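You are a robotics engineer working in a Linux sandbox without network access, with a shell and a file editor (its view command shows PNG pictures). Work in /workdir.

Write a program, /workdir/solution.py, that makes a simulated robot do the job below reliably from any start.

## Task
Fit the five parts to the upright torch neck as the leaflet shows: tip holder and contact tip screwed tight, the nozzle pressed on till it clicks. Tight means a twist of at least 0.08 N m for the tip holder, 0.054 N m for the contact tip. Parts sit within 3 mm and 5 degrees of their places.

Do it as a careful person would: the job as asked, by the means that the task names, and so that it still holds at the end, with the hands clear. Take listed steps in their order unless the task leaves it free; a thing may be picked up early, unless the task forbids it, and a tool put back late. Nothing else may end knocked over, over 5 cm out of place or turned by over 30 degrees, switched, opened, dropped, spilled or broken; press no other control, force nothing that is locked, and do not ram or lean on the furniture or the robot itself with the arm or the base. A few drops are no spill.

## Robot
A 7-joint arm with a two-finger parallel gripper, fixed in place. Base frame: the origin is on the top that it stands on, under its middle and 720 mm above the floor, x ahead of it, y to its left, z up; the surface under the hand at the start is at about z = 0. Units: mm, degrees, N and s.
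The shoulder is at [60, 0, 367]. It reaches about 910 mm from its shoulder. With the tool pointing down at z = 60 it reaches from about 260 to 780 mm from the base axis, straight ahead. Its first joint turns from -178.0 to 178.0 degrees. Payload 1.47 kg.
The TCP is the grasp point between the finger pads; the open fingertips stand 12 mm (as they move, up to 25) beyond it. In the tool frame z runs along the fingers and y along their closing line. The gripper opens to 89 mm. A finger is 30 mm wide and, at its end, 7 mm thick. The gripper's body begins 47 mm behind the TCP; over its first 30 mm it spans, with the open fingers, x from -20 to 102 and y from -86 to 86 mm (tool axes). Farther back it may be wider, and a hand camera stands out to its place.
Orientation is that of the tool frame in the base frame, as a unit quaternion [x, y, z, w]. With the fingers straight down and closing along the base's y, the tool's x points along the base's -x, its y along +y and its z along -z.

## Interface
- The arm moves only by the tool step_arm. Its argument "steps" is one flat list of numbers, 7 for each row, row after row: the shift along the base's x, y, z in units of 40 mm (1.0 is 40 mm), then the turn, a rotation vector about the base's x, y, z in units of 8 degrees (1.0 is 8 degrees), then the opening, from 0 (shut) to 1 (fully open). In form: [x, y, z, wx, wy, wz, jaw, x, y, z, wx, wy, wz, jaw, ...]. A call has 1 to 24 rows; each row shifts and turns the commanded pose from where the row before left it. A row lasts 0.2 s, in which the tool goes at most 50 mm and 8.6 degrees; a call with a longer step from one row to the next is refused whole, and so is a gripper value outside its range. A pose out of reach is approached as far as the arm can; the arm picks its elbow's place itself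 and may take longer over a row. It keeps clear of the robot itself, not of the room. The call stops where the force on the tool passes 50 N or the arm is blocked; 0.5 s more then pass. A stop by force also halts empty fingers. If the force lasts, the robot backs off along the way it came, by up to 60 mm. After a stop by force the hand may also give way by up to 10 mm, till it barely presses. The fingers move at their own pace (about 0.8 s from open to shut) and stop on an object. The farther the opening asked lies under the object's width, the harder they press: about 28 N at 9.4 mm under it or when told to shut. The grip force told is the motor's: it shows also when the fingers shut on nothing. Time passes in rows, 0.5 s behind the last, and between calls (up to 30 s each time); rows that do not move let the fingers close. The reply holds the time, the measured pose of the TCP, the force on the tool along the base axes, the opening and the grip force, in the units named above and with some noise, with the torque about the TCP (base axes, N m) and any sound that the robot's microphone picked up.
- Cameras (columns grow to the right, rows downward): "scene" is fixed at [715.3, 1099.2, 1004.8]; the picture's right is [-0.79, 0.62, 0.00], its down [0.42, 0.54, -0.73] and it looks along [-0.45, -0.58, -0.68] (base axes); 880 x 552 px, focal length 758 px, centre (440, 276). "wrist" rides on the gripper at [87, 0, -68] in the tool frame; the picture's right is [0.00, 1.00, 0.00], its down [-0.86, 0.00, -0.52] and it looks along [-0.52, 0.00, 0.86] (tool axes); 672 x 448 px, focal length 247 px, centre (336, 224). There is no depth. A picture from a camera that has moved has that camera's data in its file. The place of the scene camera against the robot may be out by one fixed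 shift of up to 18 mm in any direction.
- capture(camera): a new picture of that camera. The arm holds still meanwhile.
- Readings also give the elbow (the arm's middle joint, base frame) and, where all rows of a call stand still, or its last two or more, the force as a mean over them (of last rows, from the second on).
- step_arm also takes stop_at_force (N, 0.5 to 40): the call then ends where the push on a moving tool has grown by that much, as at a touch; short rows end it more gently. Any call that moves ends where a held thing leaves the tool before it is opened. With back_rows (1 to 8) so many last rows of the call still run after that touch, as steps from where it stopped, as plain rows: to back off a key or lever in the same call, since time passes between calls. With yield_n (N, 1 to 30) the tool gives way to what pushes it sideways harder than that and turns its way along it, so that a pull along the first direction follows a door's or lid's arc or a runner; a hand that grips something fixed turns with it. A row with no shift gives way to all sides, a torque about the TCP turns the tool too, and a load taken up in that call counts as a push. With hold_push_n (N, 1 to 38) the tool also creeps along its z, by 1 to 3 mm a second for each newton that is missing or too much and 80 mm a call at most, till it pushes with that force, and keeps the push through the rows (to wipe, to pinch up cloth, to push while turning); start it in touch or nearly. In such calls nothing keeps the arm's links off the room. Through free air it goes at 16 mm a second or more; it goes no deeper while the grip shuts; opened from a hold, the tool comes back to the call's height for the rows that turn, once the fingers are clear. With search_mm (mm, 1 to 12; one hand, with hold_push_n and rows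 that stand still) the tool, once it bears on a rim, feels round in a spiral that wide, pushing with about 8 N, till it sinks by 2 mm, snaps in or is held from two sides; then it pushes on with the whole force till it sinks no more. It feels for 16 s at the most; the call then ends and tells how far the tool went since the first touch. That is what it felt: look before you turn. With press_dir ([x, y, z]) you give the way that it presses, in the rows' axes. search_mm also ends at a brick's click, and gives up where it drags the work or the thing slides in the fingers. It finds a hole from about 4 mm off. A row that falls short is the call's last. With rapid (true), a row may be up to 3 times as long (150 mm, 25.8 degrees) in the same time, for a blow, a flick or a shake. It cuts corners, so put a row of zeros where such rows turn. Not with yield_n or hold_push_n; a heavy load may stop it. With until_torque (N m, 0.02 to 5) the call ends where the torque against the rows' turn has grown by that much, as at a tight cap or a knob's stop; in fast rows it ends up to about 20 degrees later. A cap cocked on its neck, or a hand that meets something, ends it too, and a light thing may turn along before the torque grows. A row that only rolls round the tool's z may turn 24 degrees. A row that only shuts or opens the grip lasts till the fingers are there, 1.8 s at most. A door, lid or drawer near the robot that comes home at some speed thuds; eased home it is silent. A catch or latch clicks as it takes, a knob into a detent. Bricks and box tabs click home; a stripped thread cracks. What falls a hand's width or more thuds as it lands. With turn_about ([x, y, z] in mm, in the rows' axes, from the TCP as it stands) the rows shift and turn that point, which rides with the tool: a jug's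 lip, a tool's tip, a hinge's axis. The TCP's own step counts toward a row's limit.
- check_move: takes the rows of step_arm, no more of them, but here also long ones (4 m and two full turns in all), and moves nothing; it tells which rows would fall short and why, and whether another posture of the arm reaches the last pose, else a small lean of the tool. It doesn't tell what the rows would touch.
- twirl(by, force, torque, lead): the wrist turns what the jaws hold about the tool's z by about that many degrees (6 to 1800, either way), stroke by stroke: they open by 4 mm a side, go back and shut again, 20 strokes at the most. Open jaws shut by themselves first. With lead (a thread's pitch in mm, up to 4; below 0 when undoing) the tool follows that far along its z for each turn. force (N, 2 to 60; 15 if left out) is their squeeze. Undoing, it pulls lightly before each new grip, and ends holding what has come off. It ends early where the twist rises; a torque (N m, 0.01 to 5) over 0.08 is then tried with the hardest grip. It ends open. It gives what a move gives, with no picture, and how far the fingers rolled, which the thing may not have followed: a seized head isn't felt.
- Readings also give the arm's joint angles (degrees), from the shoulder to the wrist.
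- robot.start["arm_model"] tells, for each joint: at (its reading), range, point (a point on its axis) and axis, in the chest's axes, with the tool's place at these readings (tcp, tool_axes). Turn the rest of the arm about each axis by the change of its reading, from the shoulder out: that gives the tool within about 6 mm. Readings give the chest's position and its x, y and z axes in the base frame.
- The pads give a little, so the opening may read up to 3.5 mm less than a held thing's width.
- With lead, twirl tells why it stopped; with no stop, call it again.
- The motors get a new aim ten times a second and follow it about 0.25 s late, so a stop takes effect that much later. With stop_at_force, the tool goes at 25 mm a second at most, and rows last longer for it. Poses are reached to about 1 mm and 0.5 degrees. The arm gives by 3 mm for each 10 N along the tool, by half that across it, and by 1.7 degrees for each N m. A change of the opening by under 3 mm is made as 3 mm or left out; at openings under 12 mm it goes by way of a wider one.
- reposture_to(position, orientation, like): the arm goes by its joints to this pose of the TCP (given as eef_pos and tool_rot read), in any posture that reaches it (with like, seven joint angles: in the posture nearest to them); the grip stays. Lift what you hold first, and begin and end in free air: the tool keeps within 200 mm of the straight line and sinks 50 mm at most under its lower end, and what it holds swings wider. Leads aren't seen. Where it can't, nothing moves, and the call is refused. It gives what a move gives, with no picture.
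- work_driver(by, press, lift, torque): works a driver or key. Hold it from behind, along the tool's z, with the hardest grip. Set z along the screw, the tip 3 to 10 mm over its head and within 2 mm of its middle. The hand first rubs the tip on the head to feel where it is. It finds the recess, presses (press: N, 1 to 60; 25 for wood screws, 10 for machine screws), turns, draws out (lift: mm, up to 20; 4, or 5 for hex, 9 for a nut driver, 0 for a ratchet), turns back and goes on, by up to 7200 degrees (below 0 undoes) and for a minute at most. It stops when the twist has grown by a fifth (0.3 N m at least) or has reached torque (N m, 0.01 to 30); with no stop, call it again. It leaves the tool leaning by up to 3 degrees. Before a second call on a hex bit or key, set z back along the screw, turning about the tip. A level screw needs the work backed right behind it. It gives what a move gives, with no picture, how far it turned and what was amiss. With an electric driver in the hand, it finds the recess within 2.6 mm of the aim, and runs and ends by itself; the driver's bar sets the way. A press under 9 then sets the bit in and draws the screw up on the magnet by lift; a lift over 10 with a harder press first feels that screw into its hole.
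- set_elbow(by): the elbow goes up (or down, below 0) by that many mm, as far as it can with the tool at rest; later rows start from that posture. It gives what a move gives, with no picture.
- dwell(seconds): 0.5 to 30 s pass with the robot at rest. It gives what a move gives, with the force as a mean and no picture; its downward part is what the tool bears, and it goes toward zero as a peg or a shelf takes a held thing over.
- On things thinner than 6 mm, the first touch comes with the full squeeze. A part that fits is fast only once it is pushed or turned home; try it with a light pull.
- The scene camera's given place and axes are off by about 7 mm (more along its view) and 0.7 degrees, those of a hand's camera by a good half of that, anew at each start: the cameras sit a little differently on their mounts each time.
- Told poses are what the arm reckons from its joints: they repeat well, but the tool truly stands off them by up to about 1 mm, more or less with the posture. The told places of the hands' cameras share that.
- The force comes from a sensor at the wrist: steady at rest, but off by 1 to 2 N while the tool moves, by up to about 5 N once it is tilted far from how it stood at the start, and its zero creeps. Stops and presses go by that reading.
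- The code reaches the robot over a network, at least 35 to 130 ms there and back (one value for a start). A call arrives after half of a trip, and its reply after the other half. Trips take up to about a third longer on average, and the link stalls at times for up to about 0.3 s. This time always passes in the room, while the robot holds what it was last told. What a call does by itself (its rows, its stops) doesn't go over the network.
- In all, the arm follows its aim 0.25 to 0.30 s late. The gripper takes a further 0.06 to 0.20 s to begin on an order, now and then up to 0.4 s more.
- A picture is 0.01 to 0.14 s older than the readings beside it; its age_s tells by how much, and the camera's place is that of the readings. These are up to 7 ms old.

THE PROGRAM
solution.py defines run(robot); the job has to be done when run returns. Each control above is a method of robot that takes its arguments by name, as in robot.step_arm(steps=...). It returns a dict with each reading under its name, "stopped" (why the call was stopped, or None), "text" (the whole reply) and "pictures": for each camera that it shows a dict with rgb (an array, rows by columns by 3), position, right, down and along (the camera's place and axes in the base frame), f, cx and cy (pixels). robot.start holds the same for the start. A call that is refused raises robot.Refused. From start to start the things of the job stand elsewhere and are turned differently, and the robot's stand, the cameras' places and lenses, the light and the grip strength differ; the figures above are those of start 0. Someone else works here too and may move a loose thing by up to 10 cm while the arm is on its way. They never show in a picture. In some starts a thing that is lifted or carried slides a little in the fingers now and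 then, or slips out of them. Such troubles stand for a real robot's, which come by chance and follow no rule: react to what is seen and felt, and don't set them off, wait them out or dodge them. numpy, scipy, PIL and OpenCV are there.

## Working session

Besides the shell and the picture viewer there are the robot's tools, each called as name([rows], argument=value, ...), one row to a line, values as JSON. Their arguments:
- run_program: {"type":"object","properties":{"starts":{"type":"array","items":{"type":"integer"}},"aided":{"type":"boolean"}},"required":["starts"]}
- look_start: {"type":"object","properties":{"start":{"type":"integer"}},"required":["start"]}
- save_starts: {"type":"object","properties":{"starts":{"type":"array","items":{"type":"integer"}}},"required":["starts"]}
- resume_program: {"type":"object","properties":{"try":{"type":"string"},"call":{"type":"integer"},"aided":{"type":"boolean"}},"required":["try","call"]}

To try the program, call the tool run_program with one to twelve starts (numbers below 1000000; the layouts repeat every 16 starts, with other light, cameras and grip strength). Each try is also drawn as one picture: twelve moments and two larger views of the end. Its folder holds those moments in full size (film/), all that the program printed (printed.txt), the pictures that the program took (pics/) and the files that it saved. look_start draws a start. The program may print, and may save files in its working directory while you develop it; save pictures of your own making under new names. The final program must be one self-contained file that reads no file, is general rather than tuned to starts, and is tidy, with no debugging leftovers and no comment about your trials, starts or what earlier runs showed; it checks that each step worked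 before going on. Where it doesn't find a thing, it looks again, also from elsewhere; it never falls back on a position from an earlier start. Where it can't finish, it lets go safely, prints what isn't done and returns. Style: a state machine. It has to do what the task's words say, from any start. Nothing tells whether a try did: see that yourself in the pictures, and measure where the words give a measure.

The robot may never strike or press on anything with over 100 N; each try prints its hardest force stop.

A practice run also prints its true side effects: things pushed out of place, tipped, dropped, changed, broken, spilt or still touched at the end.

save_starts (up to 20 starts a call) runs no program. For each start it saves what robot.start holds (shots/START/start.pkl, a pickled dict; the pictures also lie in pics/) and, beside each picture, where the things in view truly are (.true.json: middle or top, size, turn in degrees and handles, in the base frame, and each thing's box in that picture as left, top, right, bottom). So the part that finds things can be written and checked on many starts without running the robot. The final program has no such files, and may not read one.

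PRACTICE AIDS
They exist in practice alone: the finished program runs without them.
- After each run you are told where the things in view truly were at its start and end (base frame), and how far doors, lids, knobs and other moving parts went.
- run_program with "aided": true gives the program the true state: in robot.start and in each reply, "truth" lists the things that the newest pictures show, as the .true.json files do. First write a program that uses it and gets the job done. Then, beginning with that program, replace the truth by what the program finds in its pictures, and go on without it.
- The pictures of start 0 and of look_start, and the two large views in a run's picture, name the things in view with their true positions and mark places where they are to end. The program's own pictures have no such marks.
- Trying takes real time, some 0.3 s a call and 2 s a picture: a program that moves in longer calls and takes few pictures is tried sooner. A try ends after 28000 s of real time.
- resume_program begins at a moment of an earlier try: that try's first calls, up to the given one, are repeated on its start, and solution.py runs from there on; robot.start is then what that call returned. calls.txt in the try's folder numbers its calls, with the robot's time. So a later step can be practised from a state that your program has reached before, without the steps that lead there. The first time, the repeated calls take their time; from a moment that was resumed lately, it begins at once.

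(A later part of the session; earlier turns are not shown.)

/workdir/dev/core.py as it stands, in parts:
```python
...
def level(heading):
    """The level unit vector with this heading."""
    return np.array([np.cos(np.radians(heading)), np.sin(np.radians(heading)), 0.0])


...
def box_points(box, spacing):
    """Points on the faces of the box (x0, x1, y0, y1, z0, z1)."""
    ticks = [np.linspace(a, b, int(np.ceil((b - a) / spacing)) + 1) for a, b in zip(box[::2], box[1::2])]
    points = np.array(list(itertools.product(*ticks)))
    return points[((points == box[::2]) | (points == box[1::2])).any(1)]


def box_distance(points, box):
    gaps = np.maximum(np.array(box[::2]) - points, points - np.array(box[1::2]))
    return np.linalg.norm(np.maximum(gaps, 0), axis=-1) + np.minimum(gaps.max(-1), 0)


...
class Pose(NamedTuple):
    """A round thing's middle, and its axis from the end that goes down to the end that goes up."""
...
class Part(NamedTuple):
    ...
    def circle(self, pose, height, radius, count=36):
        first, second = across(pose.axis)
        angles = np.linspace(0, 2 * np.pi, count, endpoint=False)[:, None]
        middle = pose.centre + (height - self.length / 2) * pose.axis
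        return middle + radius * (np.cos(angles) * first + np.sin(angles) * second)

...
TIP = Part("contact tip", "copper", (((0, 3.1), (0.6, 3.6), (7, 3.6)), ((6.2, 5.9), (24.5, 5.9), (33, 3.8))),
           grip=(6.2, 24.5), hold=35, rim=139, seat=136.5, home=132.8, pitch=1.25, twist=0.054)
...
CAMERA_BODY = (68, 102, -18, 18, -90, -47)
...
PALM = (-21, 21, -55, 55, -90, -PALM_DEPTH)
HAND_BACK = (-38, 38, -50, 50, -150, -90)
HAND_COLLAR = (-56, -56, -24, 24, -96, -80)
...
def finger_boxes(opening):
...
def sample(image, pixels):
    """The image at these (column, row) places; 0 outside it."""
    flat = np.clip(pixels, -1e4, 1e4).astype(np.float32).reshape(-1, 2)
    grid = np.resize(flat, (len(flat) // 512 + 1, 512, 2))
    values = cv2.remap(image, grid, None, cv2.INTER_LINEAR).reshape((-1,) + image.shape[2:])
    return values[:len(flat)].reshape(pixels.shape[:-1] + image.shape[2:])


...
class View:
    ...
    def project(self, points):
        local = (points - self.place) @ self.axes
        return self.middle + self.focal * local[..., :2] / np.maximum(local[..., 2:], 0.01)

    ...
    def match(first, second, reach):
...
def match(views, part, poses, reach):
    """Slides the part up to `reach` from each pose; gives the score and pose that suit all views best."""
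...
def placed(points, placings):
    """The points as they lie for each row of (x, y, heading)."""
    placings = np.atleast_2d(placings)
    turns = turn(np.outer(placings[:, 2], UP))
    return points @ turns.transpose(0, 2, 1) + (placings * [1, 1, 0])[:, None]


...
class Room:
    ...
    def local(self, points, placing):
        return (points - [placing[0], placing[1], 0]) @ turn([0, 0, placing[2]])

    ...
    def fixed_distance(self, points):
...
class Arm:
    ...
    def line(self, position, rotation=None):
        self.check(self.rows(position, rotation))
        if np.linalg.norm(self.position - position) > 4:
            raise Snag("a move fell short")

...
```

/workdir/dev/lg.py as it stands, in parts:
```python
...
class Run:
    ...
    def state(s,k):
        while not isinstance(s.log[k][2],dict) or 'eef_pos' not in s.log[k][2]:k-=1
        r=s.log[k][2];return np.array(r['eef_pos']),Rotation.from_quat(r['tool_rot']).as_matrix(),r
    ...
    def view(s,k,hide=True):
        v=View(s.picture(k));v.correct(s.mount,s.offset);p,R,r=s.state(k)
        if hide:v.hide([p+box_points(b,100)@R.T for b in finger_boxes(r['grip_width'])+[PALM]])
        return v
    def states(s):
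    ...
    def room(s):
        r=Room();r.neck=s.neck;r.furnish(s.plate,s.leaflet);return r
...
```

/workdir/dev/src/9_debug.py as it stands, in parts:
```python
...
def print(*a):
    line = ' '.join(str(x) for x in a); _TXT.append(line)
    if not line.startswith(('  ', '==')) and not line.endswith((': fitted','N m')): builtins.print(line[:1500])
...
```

```bash
cd /workdir/runs/041_start31; grep -v "picture\|refine" debug.txt | sed -n 16,110p | cut -c1-210; grep -n "stopped" debug.txt | cut -c1-250
```

```text
   [12] repo t880.5 [385.7,261.8,250.0] F[0.3,-0.6,-0.1] M0.01 w59.9 q[33,-4,5,135,0,49,-130] like[39,-4,0,135,0,49,-130]   
   [13] step t881.5 [385.8,261.7,250.2] F[0.3,-0.6,-0.5] M0.0 w59.9 q[33,-4,5,135,0,49,-130]    
   candidates ((0.91 P([415.48 306.09   5.9 ] az15.0 el0.0))) 0.1s
== inspect contact tip held None truth None
   choose Reach([377.89 319.78  80.  ] z[ 0. -0. -1.] o60 q[  45.   25.   -0.  132.   -0.   23. -115.]) 0.0s
   [15] repo t883.2 [377.6,320.2,120.1] F[0.7,-0.5,0.1] M0.02 w59.9 q[44,18,1,133,-1,29,-114] like[45,18,0,133,0,29,-115]   
   [16] repo t884.1 [378.6,320.3,80.6] F[0.6,-0.4,-0.3] M0.0 w59.9 q[44,25,1,132,-1,23,-114] like[45,25,0,132,0,23,-115]   
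   [17] step t885.1 [378.1,319.7,80.6] F[0.4,-0.3,-0.2] M0.0 w59.9 q[44,24,1,132,-1,23,-114]    
   identify (0.97 P([414.87 306.11   5.9 ] az21.7 el0.0) 0.85) 0.1s
   choose Reach([407.92 345.5   80.  ] z[ 0. -0. -1.] o60 q[ 45.  29.  -0. 124.  -0.  27. -55.]) 0.0s
   [19] repo t887.4 [408.1,345.6,80.2] F[0.0,-0.5,-0.2] M0.01 w59.9 q[43,30,1,123,-1,27,-55] like[45,29,0,124,0,27,-55]   
   [20] step t888.4 [408.0,345.5,80.2] F[0.0,-0.7,-0.3] M-0.01 w59.9 q[43,29,1,123,-1,27,-55]    
   identify (0.97 P([415.04 306.19   5.9 ] az21.6 el0.0) 1.11) 0.2s
== take contact tip held None truth None
   choose None 0.0s
   choose None 0.0s
   choose None 0.0s
   choose None 0.0s
   choose None 0.0s
   choose None 0.0s
   choose None 0.0s
   choose None 0.0s
   choose None 0.0s
   choose Reach([415.07 306.1   28.63] z[ 0.1  -0.24 -0.97] o40 q[ 44.  30.   1. 122. -24.  37. -46.]) 0.0s
   [22] repo t890.4 [415.3,305.6,79.3] F[0.3,-0.3,-0.3] M0.01 w59.9 q[43,30,2,122,-25,37,-46] like[44,30,1,122,-24,37,-46]   
   [23] step t891.4 [415.1,306.0,79.2] F[0.4,-0.4,-0.2] M0.0 w59.9 q[43,30,2,122,-25,37,-46]    
   [24] step t893.0 [415.1,305.9,79.1] F[0.2,-0.3,-0.3] M0.01 w40.0 q[43,30,2,122,-25,37,-46]    
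   [26] step t894.1 [415.7,306.7,79.0] F[0.5,-0.4,-0.2] M0.0 w40.0 q[43,30,2,122,-25,37,-46]    
   [27] stepG t898.3 [415.3,306.8,35.8] F[0.1,-0.4,-0.1] M0.01 w40.0 q[44,36,1,120,-27,33,-43]    
   [28] stepG t900.2 [415.7,307.1,32.5] F[0.1,-0.1,0.1] M0.0 w40.0 q[44,37,1,120,-27,32,-43]   TOUCH 
   [29] stepG t901.4 [415.8,307.1,32.5] F[0.1,-0.1,0.5] M0.01 w40.0 q[44,37,1,120,-27,32,-43]   TOUCH 
contact tip: the fingers met something on the way down
== recover contact tip held None truth None
   [30] step t902.6 [415.8,307.1,32.5] F[0.2,-0.1,0.0] M0.0 w40.0 q[44,37,1,120,-27,32,-43]    
   [31] step t903.8 [415.5,306.3,90.4] F[0.4,-0.2,-0.3] M0.0 w40.0 q[42,28,3,122,-25,39,-46]    
== search contact tip held None truth None
   [32] step t905.4 [415.3,306.2,90.0] F[0.3,-0.3,-0.2] M0.01 w59.9 q[42,28,3,122,-25,39,-46]    
   choose Reach([385.4  261.66 250.  ] z[ 0. -0. -1.] o60 q[  39.   -4.    0.  135.   -0.   49. -130.]) 0.0s
   [33] repo t906.9 [416.1,306.2,180.1] F[0.5,-0.3,-0.6] M-0.01 w59.9 q[40,17,6,121,-20,50,-51] like[42,17,4,121,-19,50,-52]   
   [34] repo t909.3 [385.4,261.8,250.2] F[0.5,-0.3,-0.6] M0.0 w59.9 q[35,-4,4,135,0,49,-130] like[39,-4,0,135,0,49,-130]   
   [35] step t910.3 [385.3,261.6,249.7] F[0.3,-0.2,-0.6] M0.0 w59.9 q[35,-4,4,135,0,49,-130]    
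   choose Reach([444.06 301.14 250.  ] z[-0. -0. -1.] o60 q[ 38.   9.  -0. 120.  -0.  52. -41.]) 0.0s
   [37] repo t912.9 [444.1,301.1,250.3] F[0.2,-0.3,0.2] M0.0 w59.9 q[35,9,3,120,0,52,-41] like[38,9,0,120,0,52,-41]   
   [38] step t913.9 [443.9,301.0,250.5] F[0.1,-0.3,-0.1] M0.01 w59.9 q[35,9,3,120,0,52,-41]    
   choose Reach([483.54 242.48 250.  ] z[-0.  0. -1.] o60 q[ 30.   9.  -0. 120.   0.  52.  41.]) 0.0s
   [40] repo t916.4 [483.5,241.9,249.8] F[0.0,-0.3,-0.3] M0.02 w59.9 q[35,8,-5,120,1,52,40] like[30,9,0,120,0,52,41]   
   [41] step t917.4 [483.4,242.1,249.8] F[-0.3,-0.4,-0.3] M0.01 w59.9 q[35,8,-5,120,1,52,40]    
   choose Reach([424.88 203.   250.  ] z[ 0.  0. -1.] o60 q[ 29.  -4.   0. 135.   0.  49. 130.]) 0.0s
   [43] repo t920.1 [425.0,203.5,250.2] F[0.4,-0.5,-0.5] M0.01 w59.9 q[35,-4,-6,135,-1,49,131] like[29,-4,0,135,0,49,130]   
   [44] step t921.1 [425.1,203.5,250.1] F[0.4,-0.4,-0.6] M0.02 w59.9 q[35,-4,-6,135,-1,49,131]    
   candidates ((0.92 P([415.53 306.09   5.9 ] az15.0 el0.0))) 0.1s
== inspect contact tip held None truth None
   choose Reach([435.53 340.74  80.  ] z[-0. -0. -1.] o60 q[ 42.  32.  -0. 120.  -0.  29. -18.]) 0.0s
   [46] repo t925.4 [435.5,340.7,240.3] F[0.6,-0.5,-0.6] M0.02 w59.9 q[40,13,2,116,-1,51,-17] like[42,13,0,116,0,51,-18]   
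   [47] repo t926.6 [435.9,340.8,80.2] F[0.3,-0.6,-0.5] M0.01 w59.9 q[42,32,1,119,-1,29,-17] like[42,32,0,120,0,29,-18]   
   [48] step t927.6 [435.9,341.0,80.6] F[0.4,-0.2,-0.3] M0.01 w59.9 q[42,32,1,120,-1,29,-17]    
   identify (0.97 P([415.1  306.74   5.9 ] az20.4 el0.0) 0.75) 0.1s
   choose Reach([395.1  341.38  80.  ] z[ 0. -0. -1.] o60 q[ 46.  28.  -0. 126.  -0.  26. -74.]) 0.0s
   [50] repo t929.8 [394.6,341.4,80.3] F[0.2,-0.5,-0.9] M0.01 w59.9 q[44,28,2,127,-2,25,-73] like[46,28,0,126,0,26,-74]   
   [51] step t930.8 [394.7,341.6,80.7] F[0.3,-0.2,-0.2] M0.02 w59.9 q[44,28,2,126,-2,26,-73]    
   identify (0.96 P([415.18 306.65   5.9 ] az20.9 el0.0) 1.01) 0.2s
== take contact tip held None truth None
   choose None 0.0s
   choose None 0.0s
   choose None 0.0s
   choose None 0.0s
   choose None 0.0s
   choose None 0.0s
   choose None 0.0s
   choose None 0.0s
   choose None 0.0s
   choose None 0.0s
== shove contact tip held None truth None
   choose None 1.1s
   choose Reach([418.65 303.48  33.02] z[ 0.79  0.   -0.61] o0 q[  53.   28.   -0.  137. -115.   44.  -81.]) 1.1s
   [53] step t935.5 [394.8,341.7,80.7] F[0.5,-0.3,-0.3] M0.02 w0.0 q[44,28,2,126,-2,26,-73]    
   [54] repo t937.9 [418.5,303.2,334.0] F[0.4,-0.3,-1.0] M0.07 w0.0 q[48,-14,4,144,-75,39,-134] like[52,-14,0,144,-76,40,-134]   
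   [55] repo t939.8 [418.2,303.7,83.0] F[0.4,-0.7,-1.3] M0.11 w0.0 q[52,28,1,137,-115,45,-81] like[53,28,0,137,-115,44,-81]   
   [56] step t940.8 [418.3,303.7,83.5] F[0.7,-0.5,-1.1] M0.09 w0.0 q[52,28,1,137,-115,45,-81]    
   [57] stepG t944.6 [418.6,303.5,45.2] F[0.5,-0.2,-0.6] M0.07 w0.0 q[52,35,2,134,-118,47,-76]    
   [58] stepG t948.2 [418.2,303.6,32.3] F[0.5,-0.4,-0.8] M0.08 w0.0 q[52,38,2,132,-119,48,-75]    
   [59] stepG t951.3 [398.9,319.6,34.9] F[1.6,-0.7,1.7] M0.07 w0.0 q[54,38,4,132,-115,49,-76]   TOUCH 
   [60] step t952.3 [399.7,317.9,34.2] F[-0.7,-1.9,5.3] M0.04 w0.0 q[54,38,4,132,-115,49,-76]    
   [61] step t953.5 [399.7,317.6,82.8] F[0.6,-0.1,-0.9] M0.04 w0.0 q[54,28,4,137,-111,47,-82]    
== inspect contact tip held None truth None
   [62] step t955.3 [399.6,317.7,82.6] F[0.5,-0.2,-1.2] M0.06 w59.9 q[54,28,4,137,-111,47,-82]    
   choose Reach([377.93 336.92  80.  ] z[ 0. -0. -1.] o60 q[ 47.  26.  -0. 130.  -0.  24. -73.]) 0.0s
   [63] repo t957.5 [399.8,317.0,332.8] F[0.5,-0.3,-0.8] M0.06 w59.9 q[52,-14,5,143,-73,43,-133] like[53,-14,4,143,-73,43,-133]   
   [64] repo t959.6 [378.1,337.0,80.4] F[0.7,-0.6,-0.4] M0.02 w59.9 q[45,26,2,130,-1,25,-72] like[47,26,0,130,0,24,-73]   
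   [65] step t960.6 [378.0,337.0,80.4] F[0.6,-0.3,-0.6] M0.01 w59.9 q[45,26,2,130,-1,24,-72]    
   identify (0.95 P([405.49 314.01   5.9 ] az20.8 el0.0) 2.36) 0.1s
   choose Reach([425.49 348.65  80.  ] z[-0. -0. -1.] o60 q[ 44.  31.  -0. 120.  -0.  29. -16.]) 0.0s
   [67] repo t962.8 [425.8,348.4,120.5] F[0.3,-0.4,-0.7] M0.0 w59.9 q[43,26,1,121,0,34,-16] like[44,26,0,121,0,34,-16]   
   [68] repo t963.7 [426.0,349.1,80.6] F[0.4,-0.4,-0.3] M0.02 w60.5 q[42,31,1,120,-1,29,-16] like[44,31,0,120,0,29,-16]   
   [69] step t964.7 [425.5,348.8,80.4] F[0.5,-0.6,-0.2] M0.01 w59.9 q[42,31,1,120,-1,29,-16]    
261:   [145] twir t1172.1 [434.9,251.6,168.4] F[-0.1,-0.6,-0.2] M0.0 w18.8 q[20,12,14,132,-5,37,9]  {'by': 1440, 'force': 20, 'torque': 0.0837, 'lead': 1.25}  ['fingers rolled: 10.0', 'strokes: 2', 'stopped: the twist at the wrist rose to the torque 
421:   [257] step t1357.6 [434.3,251.6,122.4] F[0.3,-1.3,0.4] M-0.02 w27.7 q[30,18,4,134,-2,28,2]    ['heard: snap', 'stops so far: 1, the hardest at 50 N', 'stopped in row 3: the force on the tool passed its limit at 50 N (the ']
```

```bash
cd /workdir/dev; grep -n -A32 "^== press" ../runs/041_start31/debug.txt | cut -c1-170; cat > g1.py <<'EOF'
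from lg import *
r=Run('041_start31');room=r.room();room.torch_top=139
tip=Pose(np.array([416,306,5.9]),level(21.5))
for k in (29,58,59,60):
    p,R,rep=r.state(k);w=rep['grip_width']
    pts=np.concatenate([box_points(b,1.5) for b in finger_boxes(w)]);body=np.concatenate([box_points(b,4) for b in (PALM,HAND_BACK,CAMERA_BODY,HAND_COLLAR)])
    W=p+pts@R.T;d=room.fixed_distance(W);i=d.argmin()
    print(k,'fingers: gap',d[i].round(1),'tool',pts[i],'plate',room.local(W[i],room.plate),'lowest',W[:,2].min().round(1),'moment',rep['moment'],rep['ft_force'])
    B=p+body@R.T;d=room.fixed_distance(B);i=d.argmin();print('   body gap',d[i].round(1),body[i],room.local(B[i],room.plate))
    T=np.concatenate([TIP.circle(tip,h,np.interp(h,[0,6.2,6.3,24.5,33],[3.6,3.6,5.9,5.9,3.8])) for h in np.linspace(0,33,34)])
    print('   tip gap',min(box_distance((T-p)@R,b).min() for b in finger_boxes(w)).round(1))
EOF
python g1.py
```

```text
394:== press gas nozzle held P([-0.02 -0.    7.62] az-0.0 el-90.0) truth None
395-   [231] step t1316.1 [434.8,251.7,150.1] F[-0.3,-1.5,0.8] M0.02 w27.7 q[28,14,5,133,-2,33,1]    
396-   [232] stepG t1317.5 [434.8,251.7,150.6] F[0.3,-1.0,0.0] M0.01 w27.7 q[28,14,5,133,-2,33,1]   TOUCH 
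397-   [233] step t1318.9 [435.0,251.6,149.3] F[0.2,-0.6,-0.3] M0.0 w38.1 q[28,14,5,133,-2,33,1]    
398-   [234] step t1322.9 [435.3,251.6,151.4] F[0.1,-0.4,-0.2] M0.0 w38.1 q[15,14,18,133,-9,34,-84]    
399-   [235] stepG t1327.2 [435.3,252.5,132.4] F[0.1,-0.5,0.1] M0.0 w38.1 q[16,17,17,133,-11,31,-82]   TOUCH 
400-   [236] stepG t1328.4 [435.0,252.2,132.4] F[0.1,-0.5,0.3] M0.01 w38.1 q[16,17,17,133,-11,31,-82]   TOUCH 
401-   [237] step t1330.0 [434.6,252.0,132.3] F[-1.0,-1.3,0.3] M0.01 w27.7 q[16,17,17,133,-11,31,-82]    
402-   [238] step t1331.2 [434.7,252.1,132.1] F[-2.0,-2.0,3.8] M0.0 w27.7 q[16,17,17,133,-11,31,-82]    
403-   [239] step t1332.4 [434.7,251.9,131.6] F[-2.5,-1.8,6.8] M0.01 w27.7 q[16,17,17,133,-11,31,-82]    
404-   [240] step t1333.6 [434.8,252.0,130.9] F[-3.4,-2.6,9.2] M0.01 w27.7 q[16,17,17,133,-11,31,-82]    
405-   [241] step t1334.8 [434.5,251.9,128.6] F[-1.6,-3.2,7.7] M0.01 w27.7 q[16,18,17,133,-11,30,-82]    
406-   [242] step t1336.0 [434.4,251.9,128.5] F[-2.3,-3.3,11.4] M0.0 w27.7 q[16,18,17,133,-11,30,-82]    
407-   [243] step t1337.4 [434.4,251.9,128.5] F[2.1,1.6,-0.2] M0.02 w27.7 q[16,18,17,133,-11,30,-82]    
408-   [244] step t1338.8 [434.2,251.6,128.5] F[0.4,-0.2,0.2] M0.01 w38.1 q[16,18,17,132,-11,31,-82]    
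409-   [245] step t1342.8 [434.1,251.6,130.1] F[0.4,-0.7,-0.3] M0.01 w38.1 q[30,17,4,133,-2,30,1]    
410-   [246] stepG t1344.1 [434.3,251.6,128.6] F[-0.3,-0.5,0.3] M0.01 w38.1 q[30,17,4,133,-2,30,1]   TOUCH 
411-   [247] stepG t1345.4 [434.6,251.8,128.7] F[-0.1,-0.5,0.0] M0.01 w38.1 q[30,17,4,133,-2,30,1]   TOUCH 
412-   [248] step t1347.0 [434.8,251.6,128.7] F[0.8,-1.2,0.0] M0.0 w27.7 q[30,17,4,133,-2,30,1]    
413-   [249] step t1348.2 [434.8,251.6,128.7] F[-0.1,-3.2,4.4] M0.02 w27.7 q[30,17,4,133,-2,30,1]    
414-   [250] step t1349.4 [434.8,251.7,128.7] F[-1.8,-4.5,8.9] M0.01 w27.7 q[30,17,4,133,-2,30,1]    
415-   [251] step t1350.6 [434.7,251.7,128.6] F[-2.3,-4.4,11.9] M0.0 w27.7 q[30,17,4,133,-2,30,1]    
416-   [252] step t1351.8 [434.8,251.7,128.1] F[-3.8,-5.4,15.8] M0.02 w27.7 q[30,17,4,133,-2,30,1]    
417-   [253] step t1353.0 [434.5,251.8,127.7] F[-3.5,-4.9,17.7] M0.01 w27.7 q[30,17,4,133,-2,30,1]    
418-   [254] step t1354.2 [434.5,251.8,127.2] F[-5.0,-6.2,21.8] M0.0 w27.7 q[30,17,4,133,-2,30,1]    
419-   [255] step t1355.4 [434.5,251.8,126.6] F[-5.5,-5.7,25.5] M0.02 w27.7 q[30,17,4,133,-2,29,1]    
420-   [256] step t1356.6 [434.5,251.7,126.5] F[-5.6,-5.5,27.2] M0.01 w27.7 q[30,17,4,133,-2,29,1]    
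421-   [257] step t1357.6 [434.3,251.6,122.4] F[0.3,-1.3,0.4] M-0.02 w27.7 q[30,18,4,134,-2,28,2]    ['heard: snap', 'stops so far: 1, the hardest at 50 N', 'stopped in r
422-   [258] step t1358.8 [434.3,251.6,122.4] F[0.1,-0.9,0.2] M-0.03 w27.7 q[30,18,4,134,-2,28,2]    ['stops so far: 1, the hardest at 50 N']
423-   [259] step t1360.2 [434.3,251.6,122.5] F[-0.3,-0.6,0.2] M0.01 w38.1 q[30,18,4,134,-2,28,2]    ['stops so far: 1, the hardest at 50 N']
424-   [260] step t1364.0 [434.3,251.8,123.6] F[0.2,-0.7,-0.1] M0.0 w38.1 q[13,19,20,132,-13,30,-81]    ['stops so far: 1, the hardest at 50 N']
425-   [261] stepG t1365.4 [434.2,251.8,122.4] F[-0.3,-0.7,0.2] M0.01 w38.1 q[14,19,20,132,-13,30,-81]   TOUCH ['stops so far: 1, the hardest at 50 N']
426-   [262] step t1367.0 [434.5,252.1,122.5] F[1.7,0.8,-0.1] M0.0 w27.7 q[14,19,20,132,-13,30,-81]    ['stops so far: 1, the hardest at 50 N']
29 fingers: gap 2.8 tool [  6.  -27.5  24. ] plate [-43.1  45.1   7.8] lowest 5.4 moment [0.05, 0.04, 0.01] [0.1, -0.1, 0.5]
   body gap 9.6 [-56.  -4. -80.] [ -9.4  22.4 124.2]
   tip gap 3.3
58 fingers: gap 1.8 tool [15.   7.5 24.4] plate [-4.3 41.3  6.8] lowest 6.8 moment [0.05, -0.06, 0.08] [0.5, -0.4, -0.8]
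   body gap 14.9 [ 21.  -55.  -46.5] [-28.4   8.3  92.1]
   tip gap 4.3
59 fingers: gap 13.5 tool [15.   3.  24.4] plate [-20.8  55.6  12.6] lowest 9.4 moment [0.0, -0.08, 0.07] [1.6, -0.7, 1.7]
   body gap 38.7 [ 21.  -55.  -46.5] [-47.4  24.6  94.7]
   tip gap 0.6
60 fingers: gap 11.6 tool [15.   3.  24.4] plate [-20.   53.9  11.9] lowest 8.7 moment [-0.06, -0.12, 0.04] [-0.7, -1.9, 5.3]
   body gap 37.3 [ 21.  -55.  -46.5] [-46.6  23.1  94.1]
   tip gap -0.7
```

```bash
cd /workdir/dev; cat > g2.py <<'EOF'
from lg import *
import re
for d in sorted(sum((glob.glob('/workdir/runs/'+g) for g in sys.argv[1:]),[])):
    r=Run(os.path.basename(d));L=open(d+'/debug.txt').read().split('\n');st=None;out=[];room=r.room()
    for i,l in enumerate(L):
        m=re.match(r'== (\w+) ',l)
        if m: st=m.group(1)
        m=re.match(r'   \[(\d+)\] stepG',l)
        if m and st=='take' and 'stepG' not in L[i+1]:
            p,R,rep=r.state(int(m.group(1)));w=rep['grip_width']
            W=p+np.concatenate([box_points(b,3) for b in finger_boxes(w)])@R.T
            if W[:,2].min()<4: out.append(f"{'T' if 'TOUCH' in l else '-'}{W[:,2].min():.1f}(w{w:.0f},t{np.degrees(np.arccos(min(1,-R[2,2]))):.0f})")
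    print(os.path.basename(d),*out[:12])
EOF
python g2.py '040*' '037*'
```

```text
037_start16 -2.7(w46,t0) -0.4(w34,t18) -3.5(w40,t0) -0.1(w28,t0) T-0.0(w30,t18) T0.3(w46,t18)
037_start17 -3.1(w46,t0) T-0.0(w23,t30) -0.0(w34,t18) -2.9(w40,t0) T0.1(w30,t18) -0.1(w46,t18)
037_start18 -3.3(w46,t0) -0.1(w34,t18) -1.6(w32,t0) --0.1(w34,t18) --0.0(w33,t18) --0.1(w34,t18) -3.3(w40,t0) T0.2(w30,t18) -0.0(w46,t18)
037_start19 -2.9(w46,t0) T-0.0(w46,t18) -3.5(w46,t0) -0.1(w34,t18) -3.5(w40,t0) T0.1(w30,t18) -0.1(w30,t18) -0.3(w46,t18)
037_start20 -3.4(w46,t0) T0.1(w33,t18) -3.2(w40,t0) T0.1(w29,t18) --0.3(w30,t18) --0.1(w30,t18) -0.1(w29,t18) --0.2(w46,t18) --0.2(w46,t18) --0.3(w46,t18)
037_start21 -3.2(w46,t0) T0.3(w34,t18) -3.4(w40,t0) T0.3(w30,t18) -0.5(w46,t18)
037_start22 -3.7(w46,t0) -0.2(w33,t18) -0.0(w34,t18) -1.5(w32,t0) -0.0(w34,t18) -3.8(w40,t0) -0.2(w30,t18) T0.1(w46,t18)
037_start23 -3.3(w46,t0) -0.0(w34,t18) -3.7(w40,t0) --0.0(w30,t18) --0.1(w46,t18)
040_start24 -3.2(w46,t0) --0.2(w35,t18) --0.4(w34,t18) --0.3(w34,t18) T-0.2(w30,t18)
040_start25 -3.1(w46,t0) -3.9(w46,t0) -1.4(w31,t0) --0.3(w34,t18) --0.2(w33,t18) --0.4(w34,t18) -2.6(w34,t0) -4.0(w40,t0) --0.6(w30,t18) --0.2(w46,t18) --0.3(w46,t18)
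040_start26 -3.6(w46,t0) --0.0(w34,t18) -3.5(w40,t0) T0.1(w30,t18) --0.3(w44,t0) -0.0(w46,t18)
040_start27 -3.4(w46,t0) --0.2(w34,t18) -3.4(w40,t0) T0.2(w30,t18) -0.0(w46,t18)
040_start28 -2.8(w46,t0) T0.1(w33,t18) --0.2(w34,t18) -0.2(w34,t18) -0.0(w44,t0) -0.0(w34,t18) -3.2(w40,t0) T-0.1(w30,t18) T0.5(w30,t18) T0.1(w30,t18) T0.0(w45,t0) T0.2(w30,t18)
040_start29 -2.4(w46,t0) -0.0(w34,t18) -3.4(w40,t0) T0.1(w30,t18) -0.1(w46,t18)
040_start30 -3.3(w46,t0) --1.7(w34,t18) -3.6(w40,t0) T-1.2(w30,t18) --0.1(w46,t18)
040_start31 -3.3(w46,t0) --0.2(w33,t18) -0.1(w34,t18) --0.1(w34,t18) T0.0(w44,t0) T0.1(w34,t18) -3.5(w40,t0) T-0.1(w28,t0) T-0.0(w30,t18) T-0.2(w27,t0) T-0.1(w30,t18) T-0.1(w30,t18)
```

```bash
cd /workdir/dev; cat > g3.py <<'EOF'
from lg import *
from PIL import Image
r=Run('040_start31');caps=[k for st,p,c in r.states() if st=='measure_room' for k in c][4:8]
ims=[]
for z in (6,8):
  row=[]
  for k in caps:
    v=r.view(k);t=np.arange(-75,75,0.4)
    g=np.stack(np.meshgrid(t,t,[z]),-1)[:,:,0]
    w=placed(g.reshape(-1,3),r.plate)[0].reshape(g.shape)
    im=np.clip(sample(v.rgb,v.project(w))*2.2,0,255).astype(np.uint8).copy()
    P=lambda x,y:(round((x+75)/0.4),round((y+75)/0.4))
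    for sx in (-1,1):
        for sy in (-1,1):
            cv2.line(im,P(60*sx,45*sy),P(45*sx,45*sy),(255,255,0),1);cv2.line(im,P(60*sx,45*sy),P(60*sx,30*sy),(255,255,0),1)
    row.append(im)
    if z==6: print(r.room().local(v.place,r.plate))
  ims.append(np.hstack(row))
Image.fromarray(np.vstack(ims)).save('/tmp/a.png')
EOF
python g3.py
```

```text
[-17.4 -87.8 231.3]
[ 88.1 -20.8 231.2]
[ 20.6  84.2 231. ]
[-84.4  16.8 231. ]
```

View /tmp/a.png

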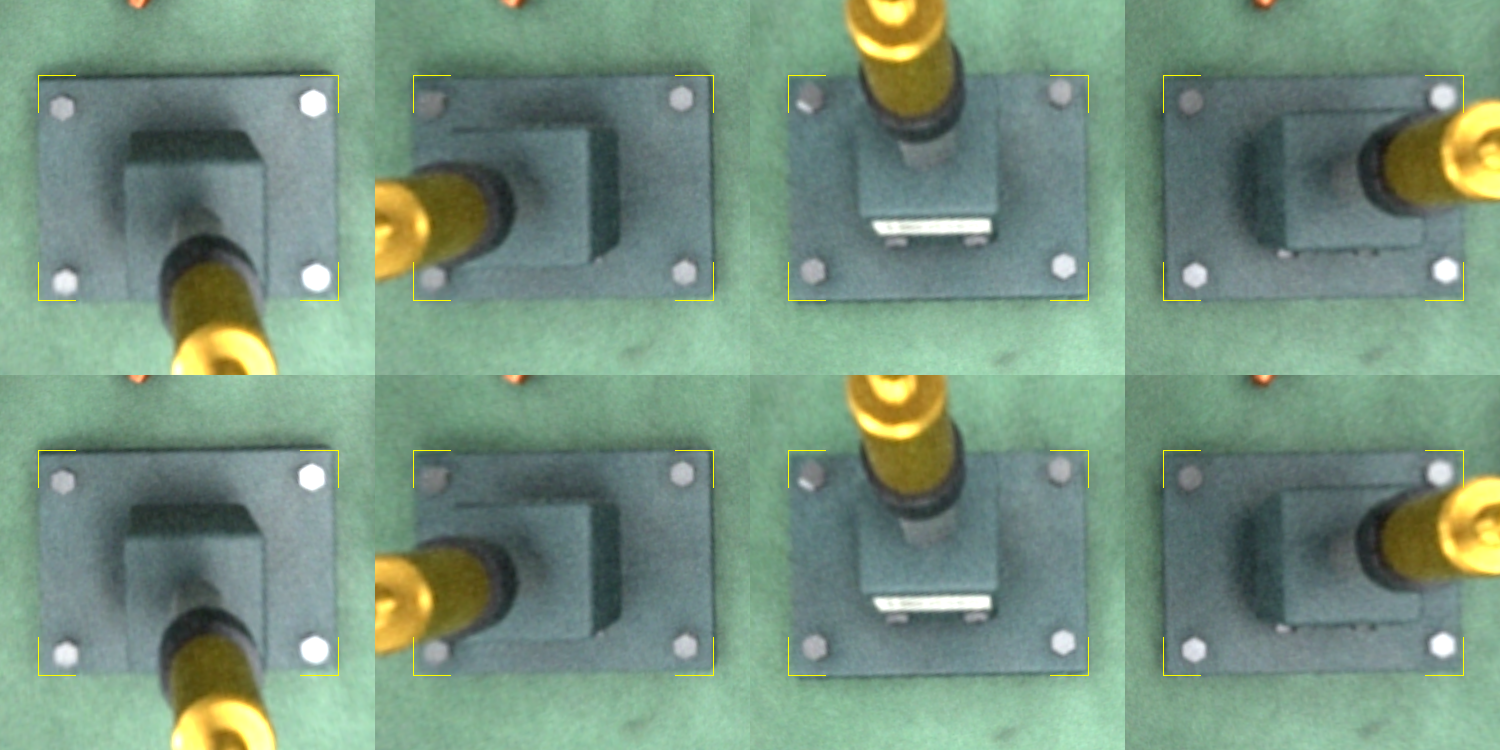

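```bash
cd /workdir/dev; cat > g4.py <<'EOF'
from lg import *
from PIL import Image
r=Run('040_start31')
caps=[535,539]
ims=[]
for k in caps:
    v=r.view(k)
    xs,zs=np.arange(-62,62,0.1),np.arange(16,-6,-0.1)
    X,Z=np.meshgrid(xs,zs);g=np.stack([X,np.full_like(X,44.6),Z],-1)
    w=placed(g.reshape(-1,3),r.plate*[1,1,0])[0].reshape(g.shape)
    im=np.clip(sample(v.rgb,v.project(w))*3,0,255).astype(np.uint8).copy()
    for z in (0,6,8):
        y=round((16-z)/0.1)
        for x in (0,600,1000): cv2.line(im,(x,y),(x+60,y),(255,255,0),1)
    ims.append(im)
    prof=sample(v.rgb,v.project(w))[:,650:900].mean((1,2))
    print(r.room().local(v.place,r.plate),[f'{z:.0f}:{p:.0f}' for z,p in zip(zs[::10],prof[::10])])
Image.fromarray(np.vstack(ims)).save('/tmp/a.png')
EOF
python g4.py
```

```text
[-39.3 181.1 146.5] ['16:57', '15:56', '14:57', '13:57', '12:57', '11:57', '10:60', '9:66', '8:65', '7:54', '6:39', '5:29', '4:25', '3:25', '2:28', '1:37', '0:47', '-1:53', '-2:57', '-3:59', '-4:61', '-5:63']
[-54.1 149.7 120.6] ['16:52', '15:52', '14:52', '13:52', '12:52', '11:52', '10:55', '9:60', '8:58', '7:45', '6:31', '5:24', '4:23', '3:22', '2:26', '1:36', '0:45', '-1:48', '-2:50', '-3:51', '-4:53', '-5:55']
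```

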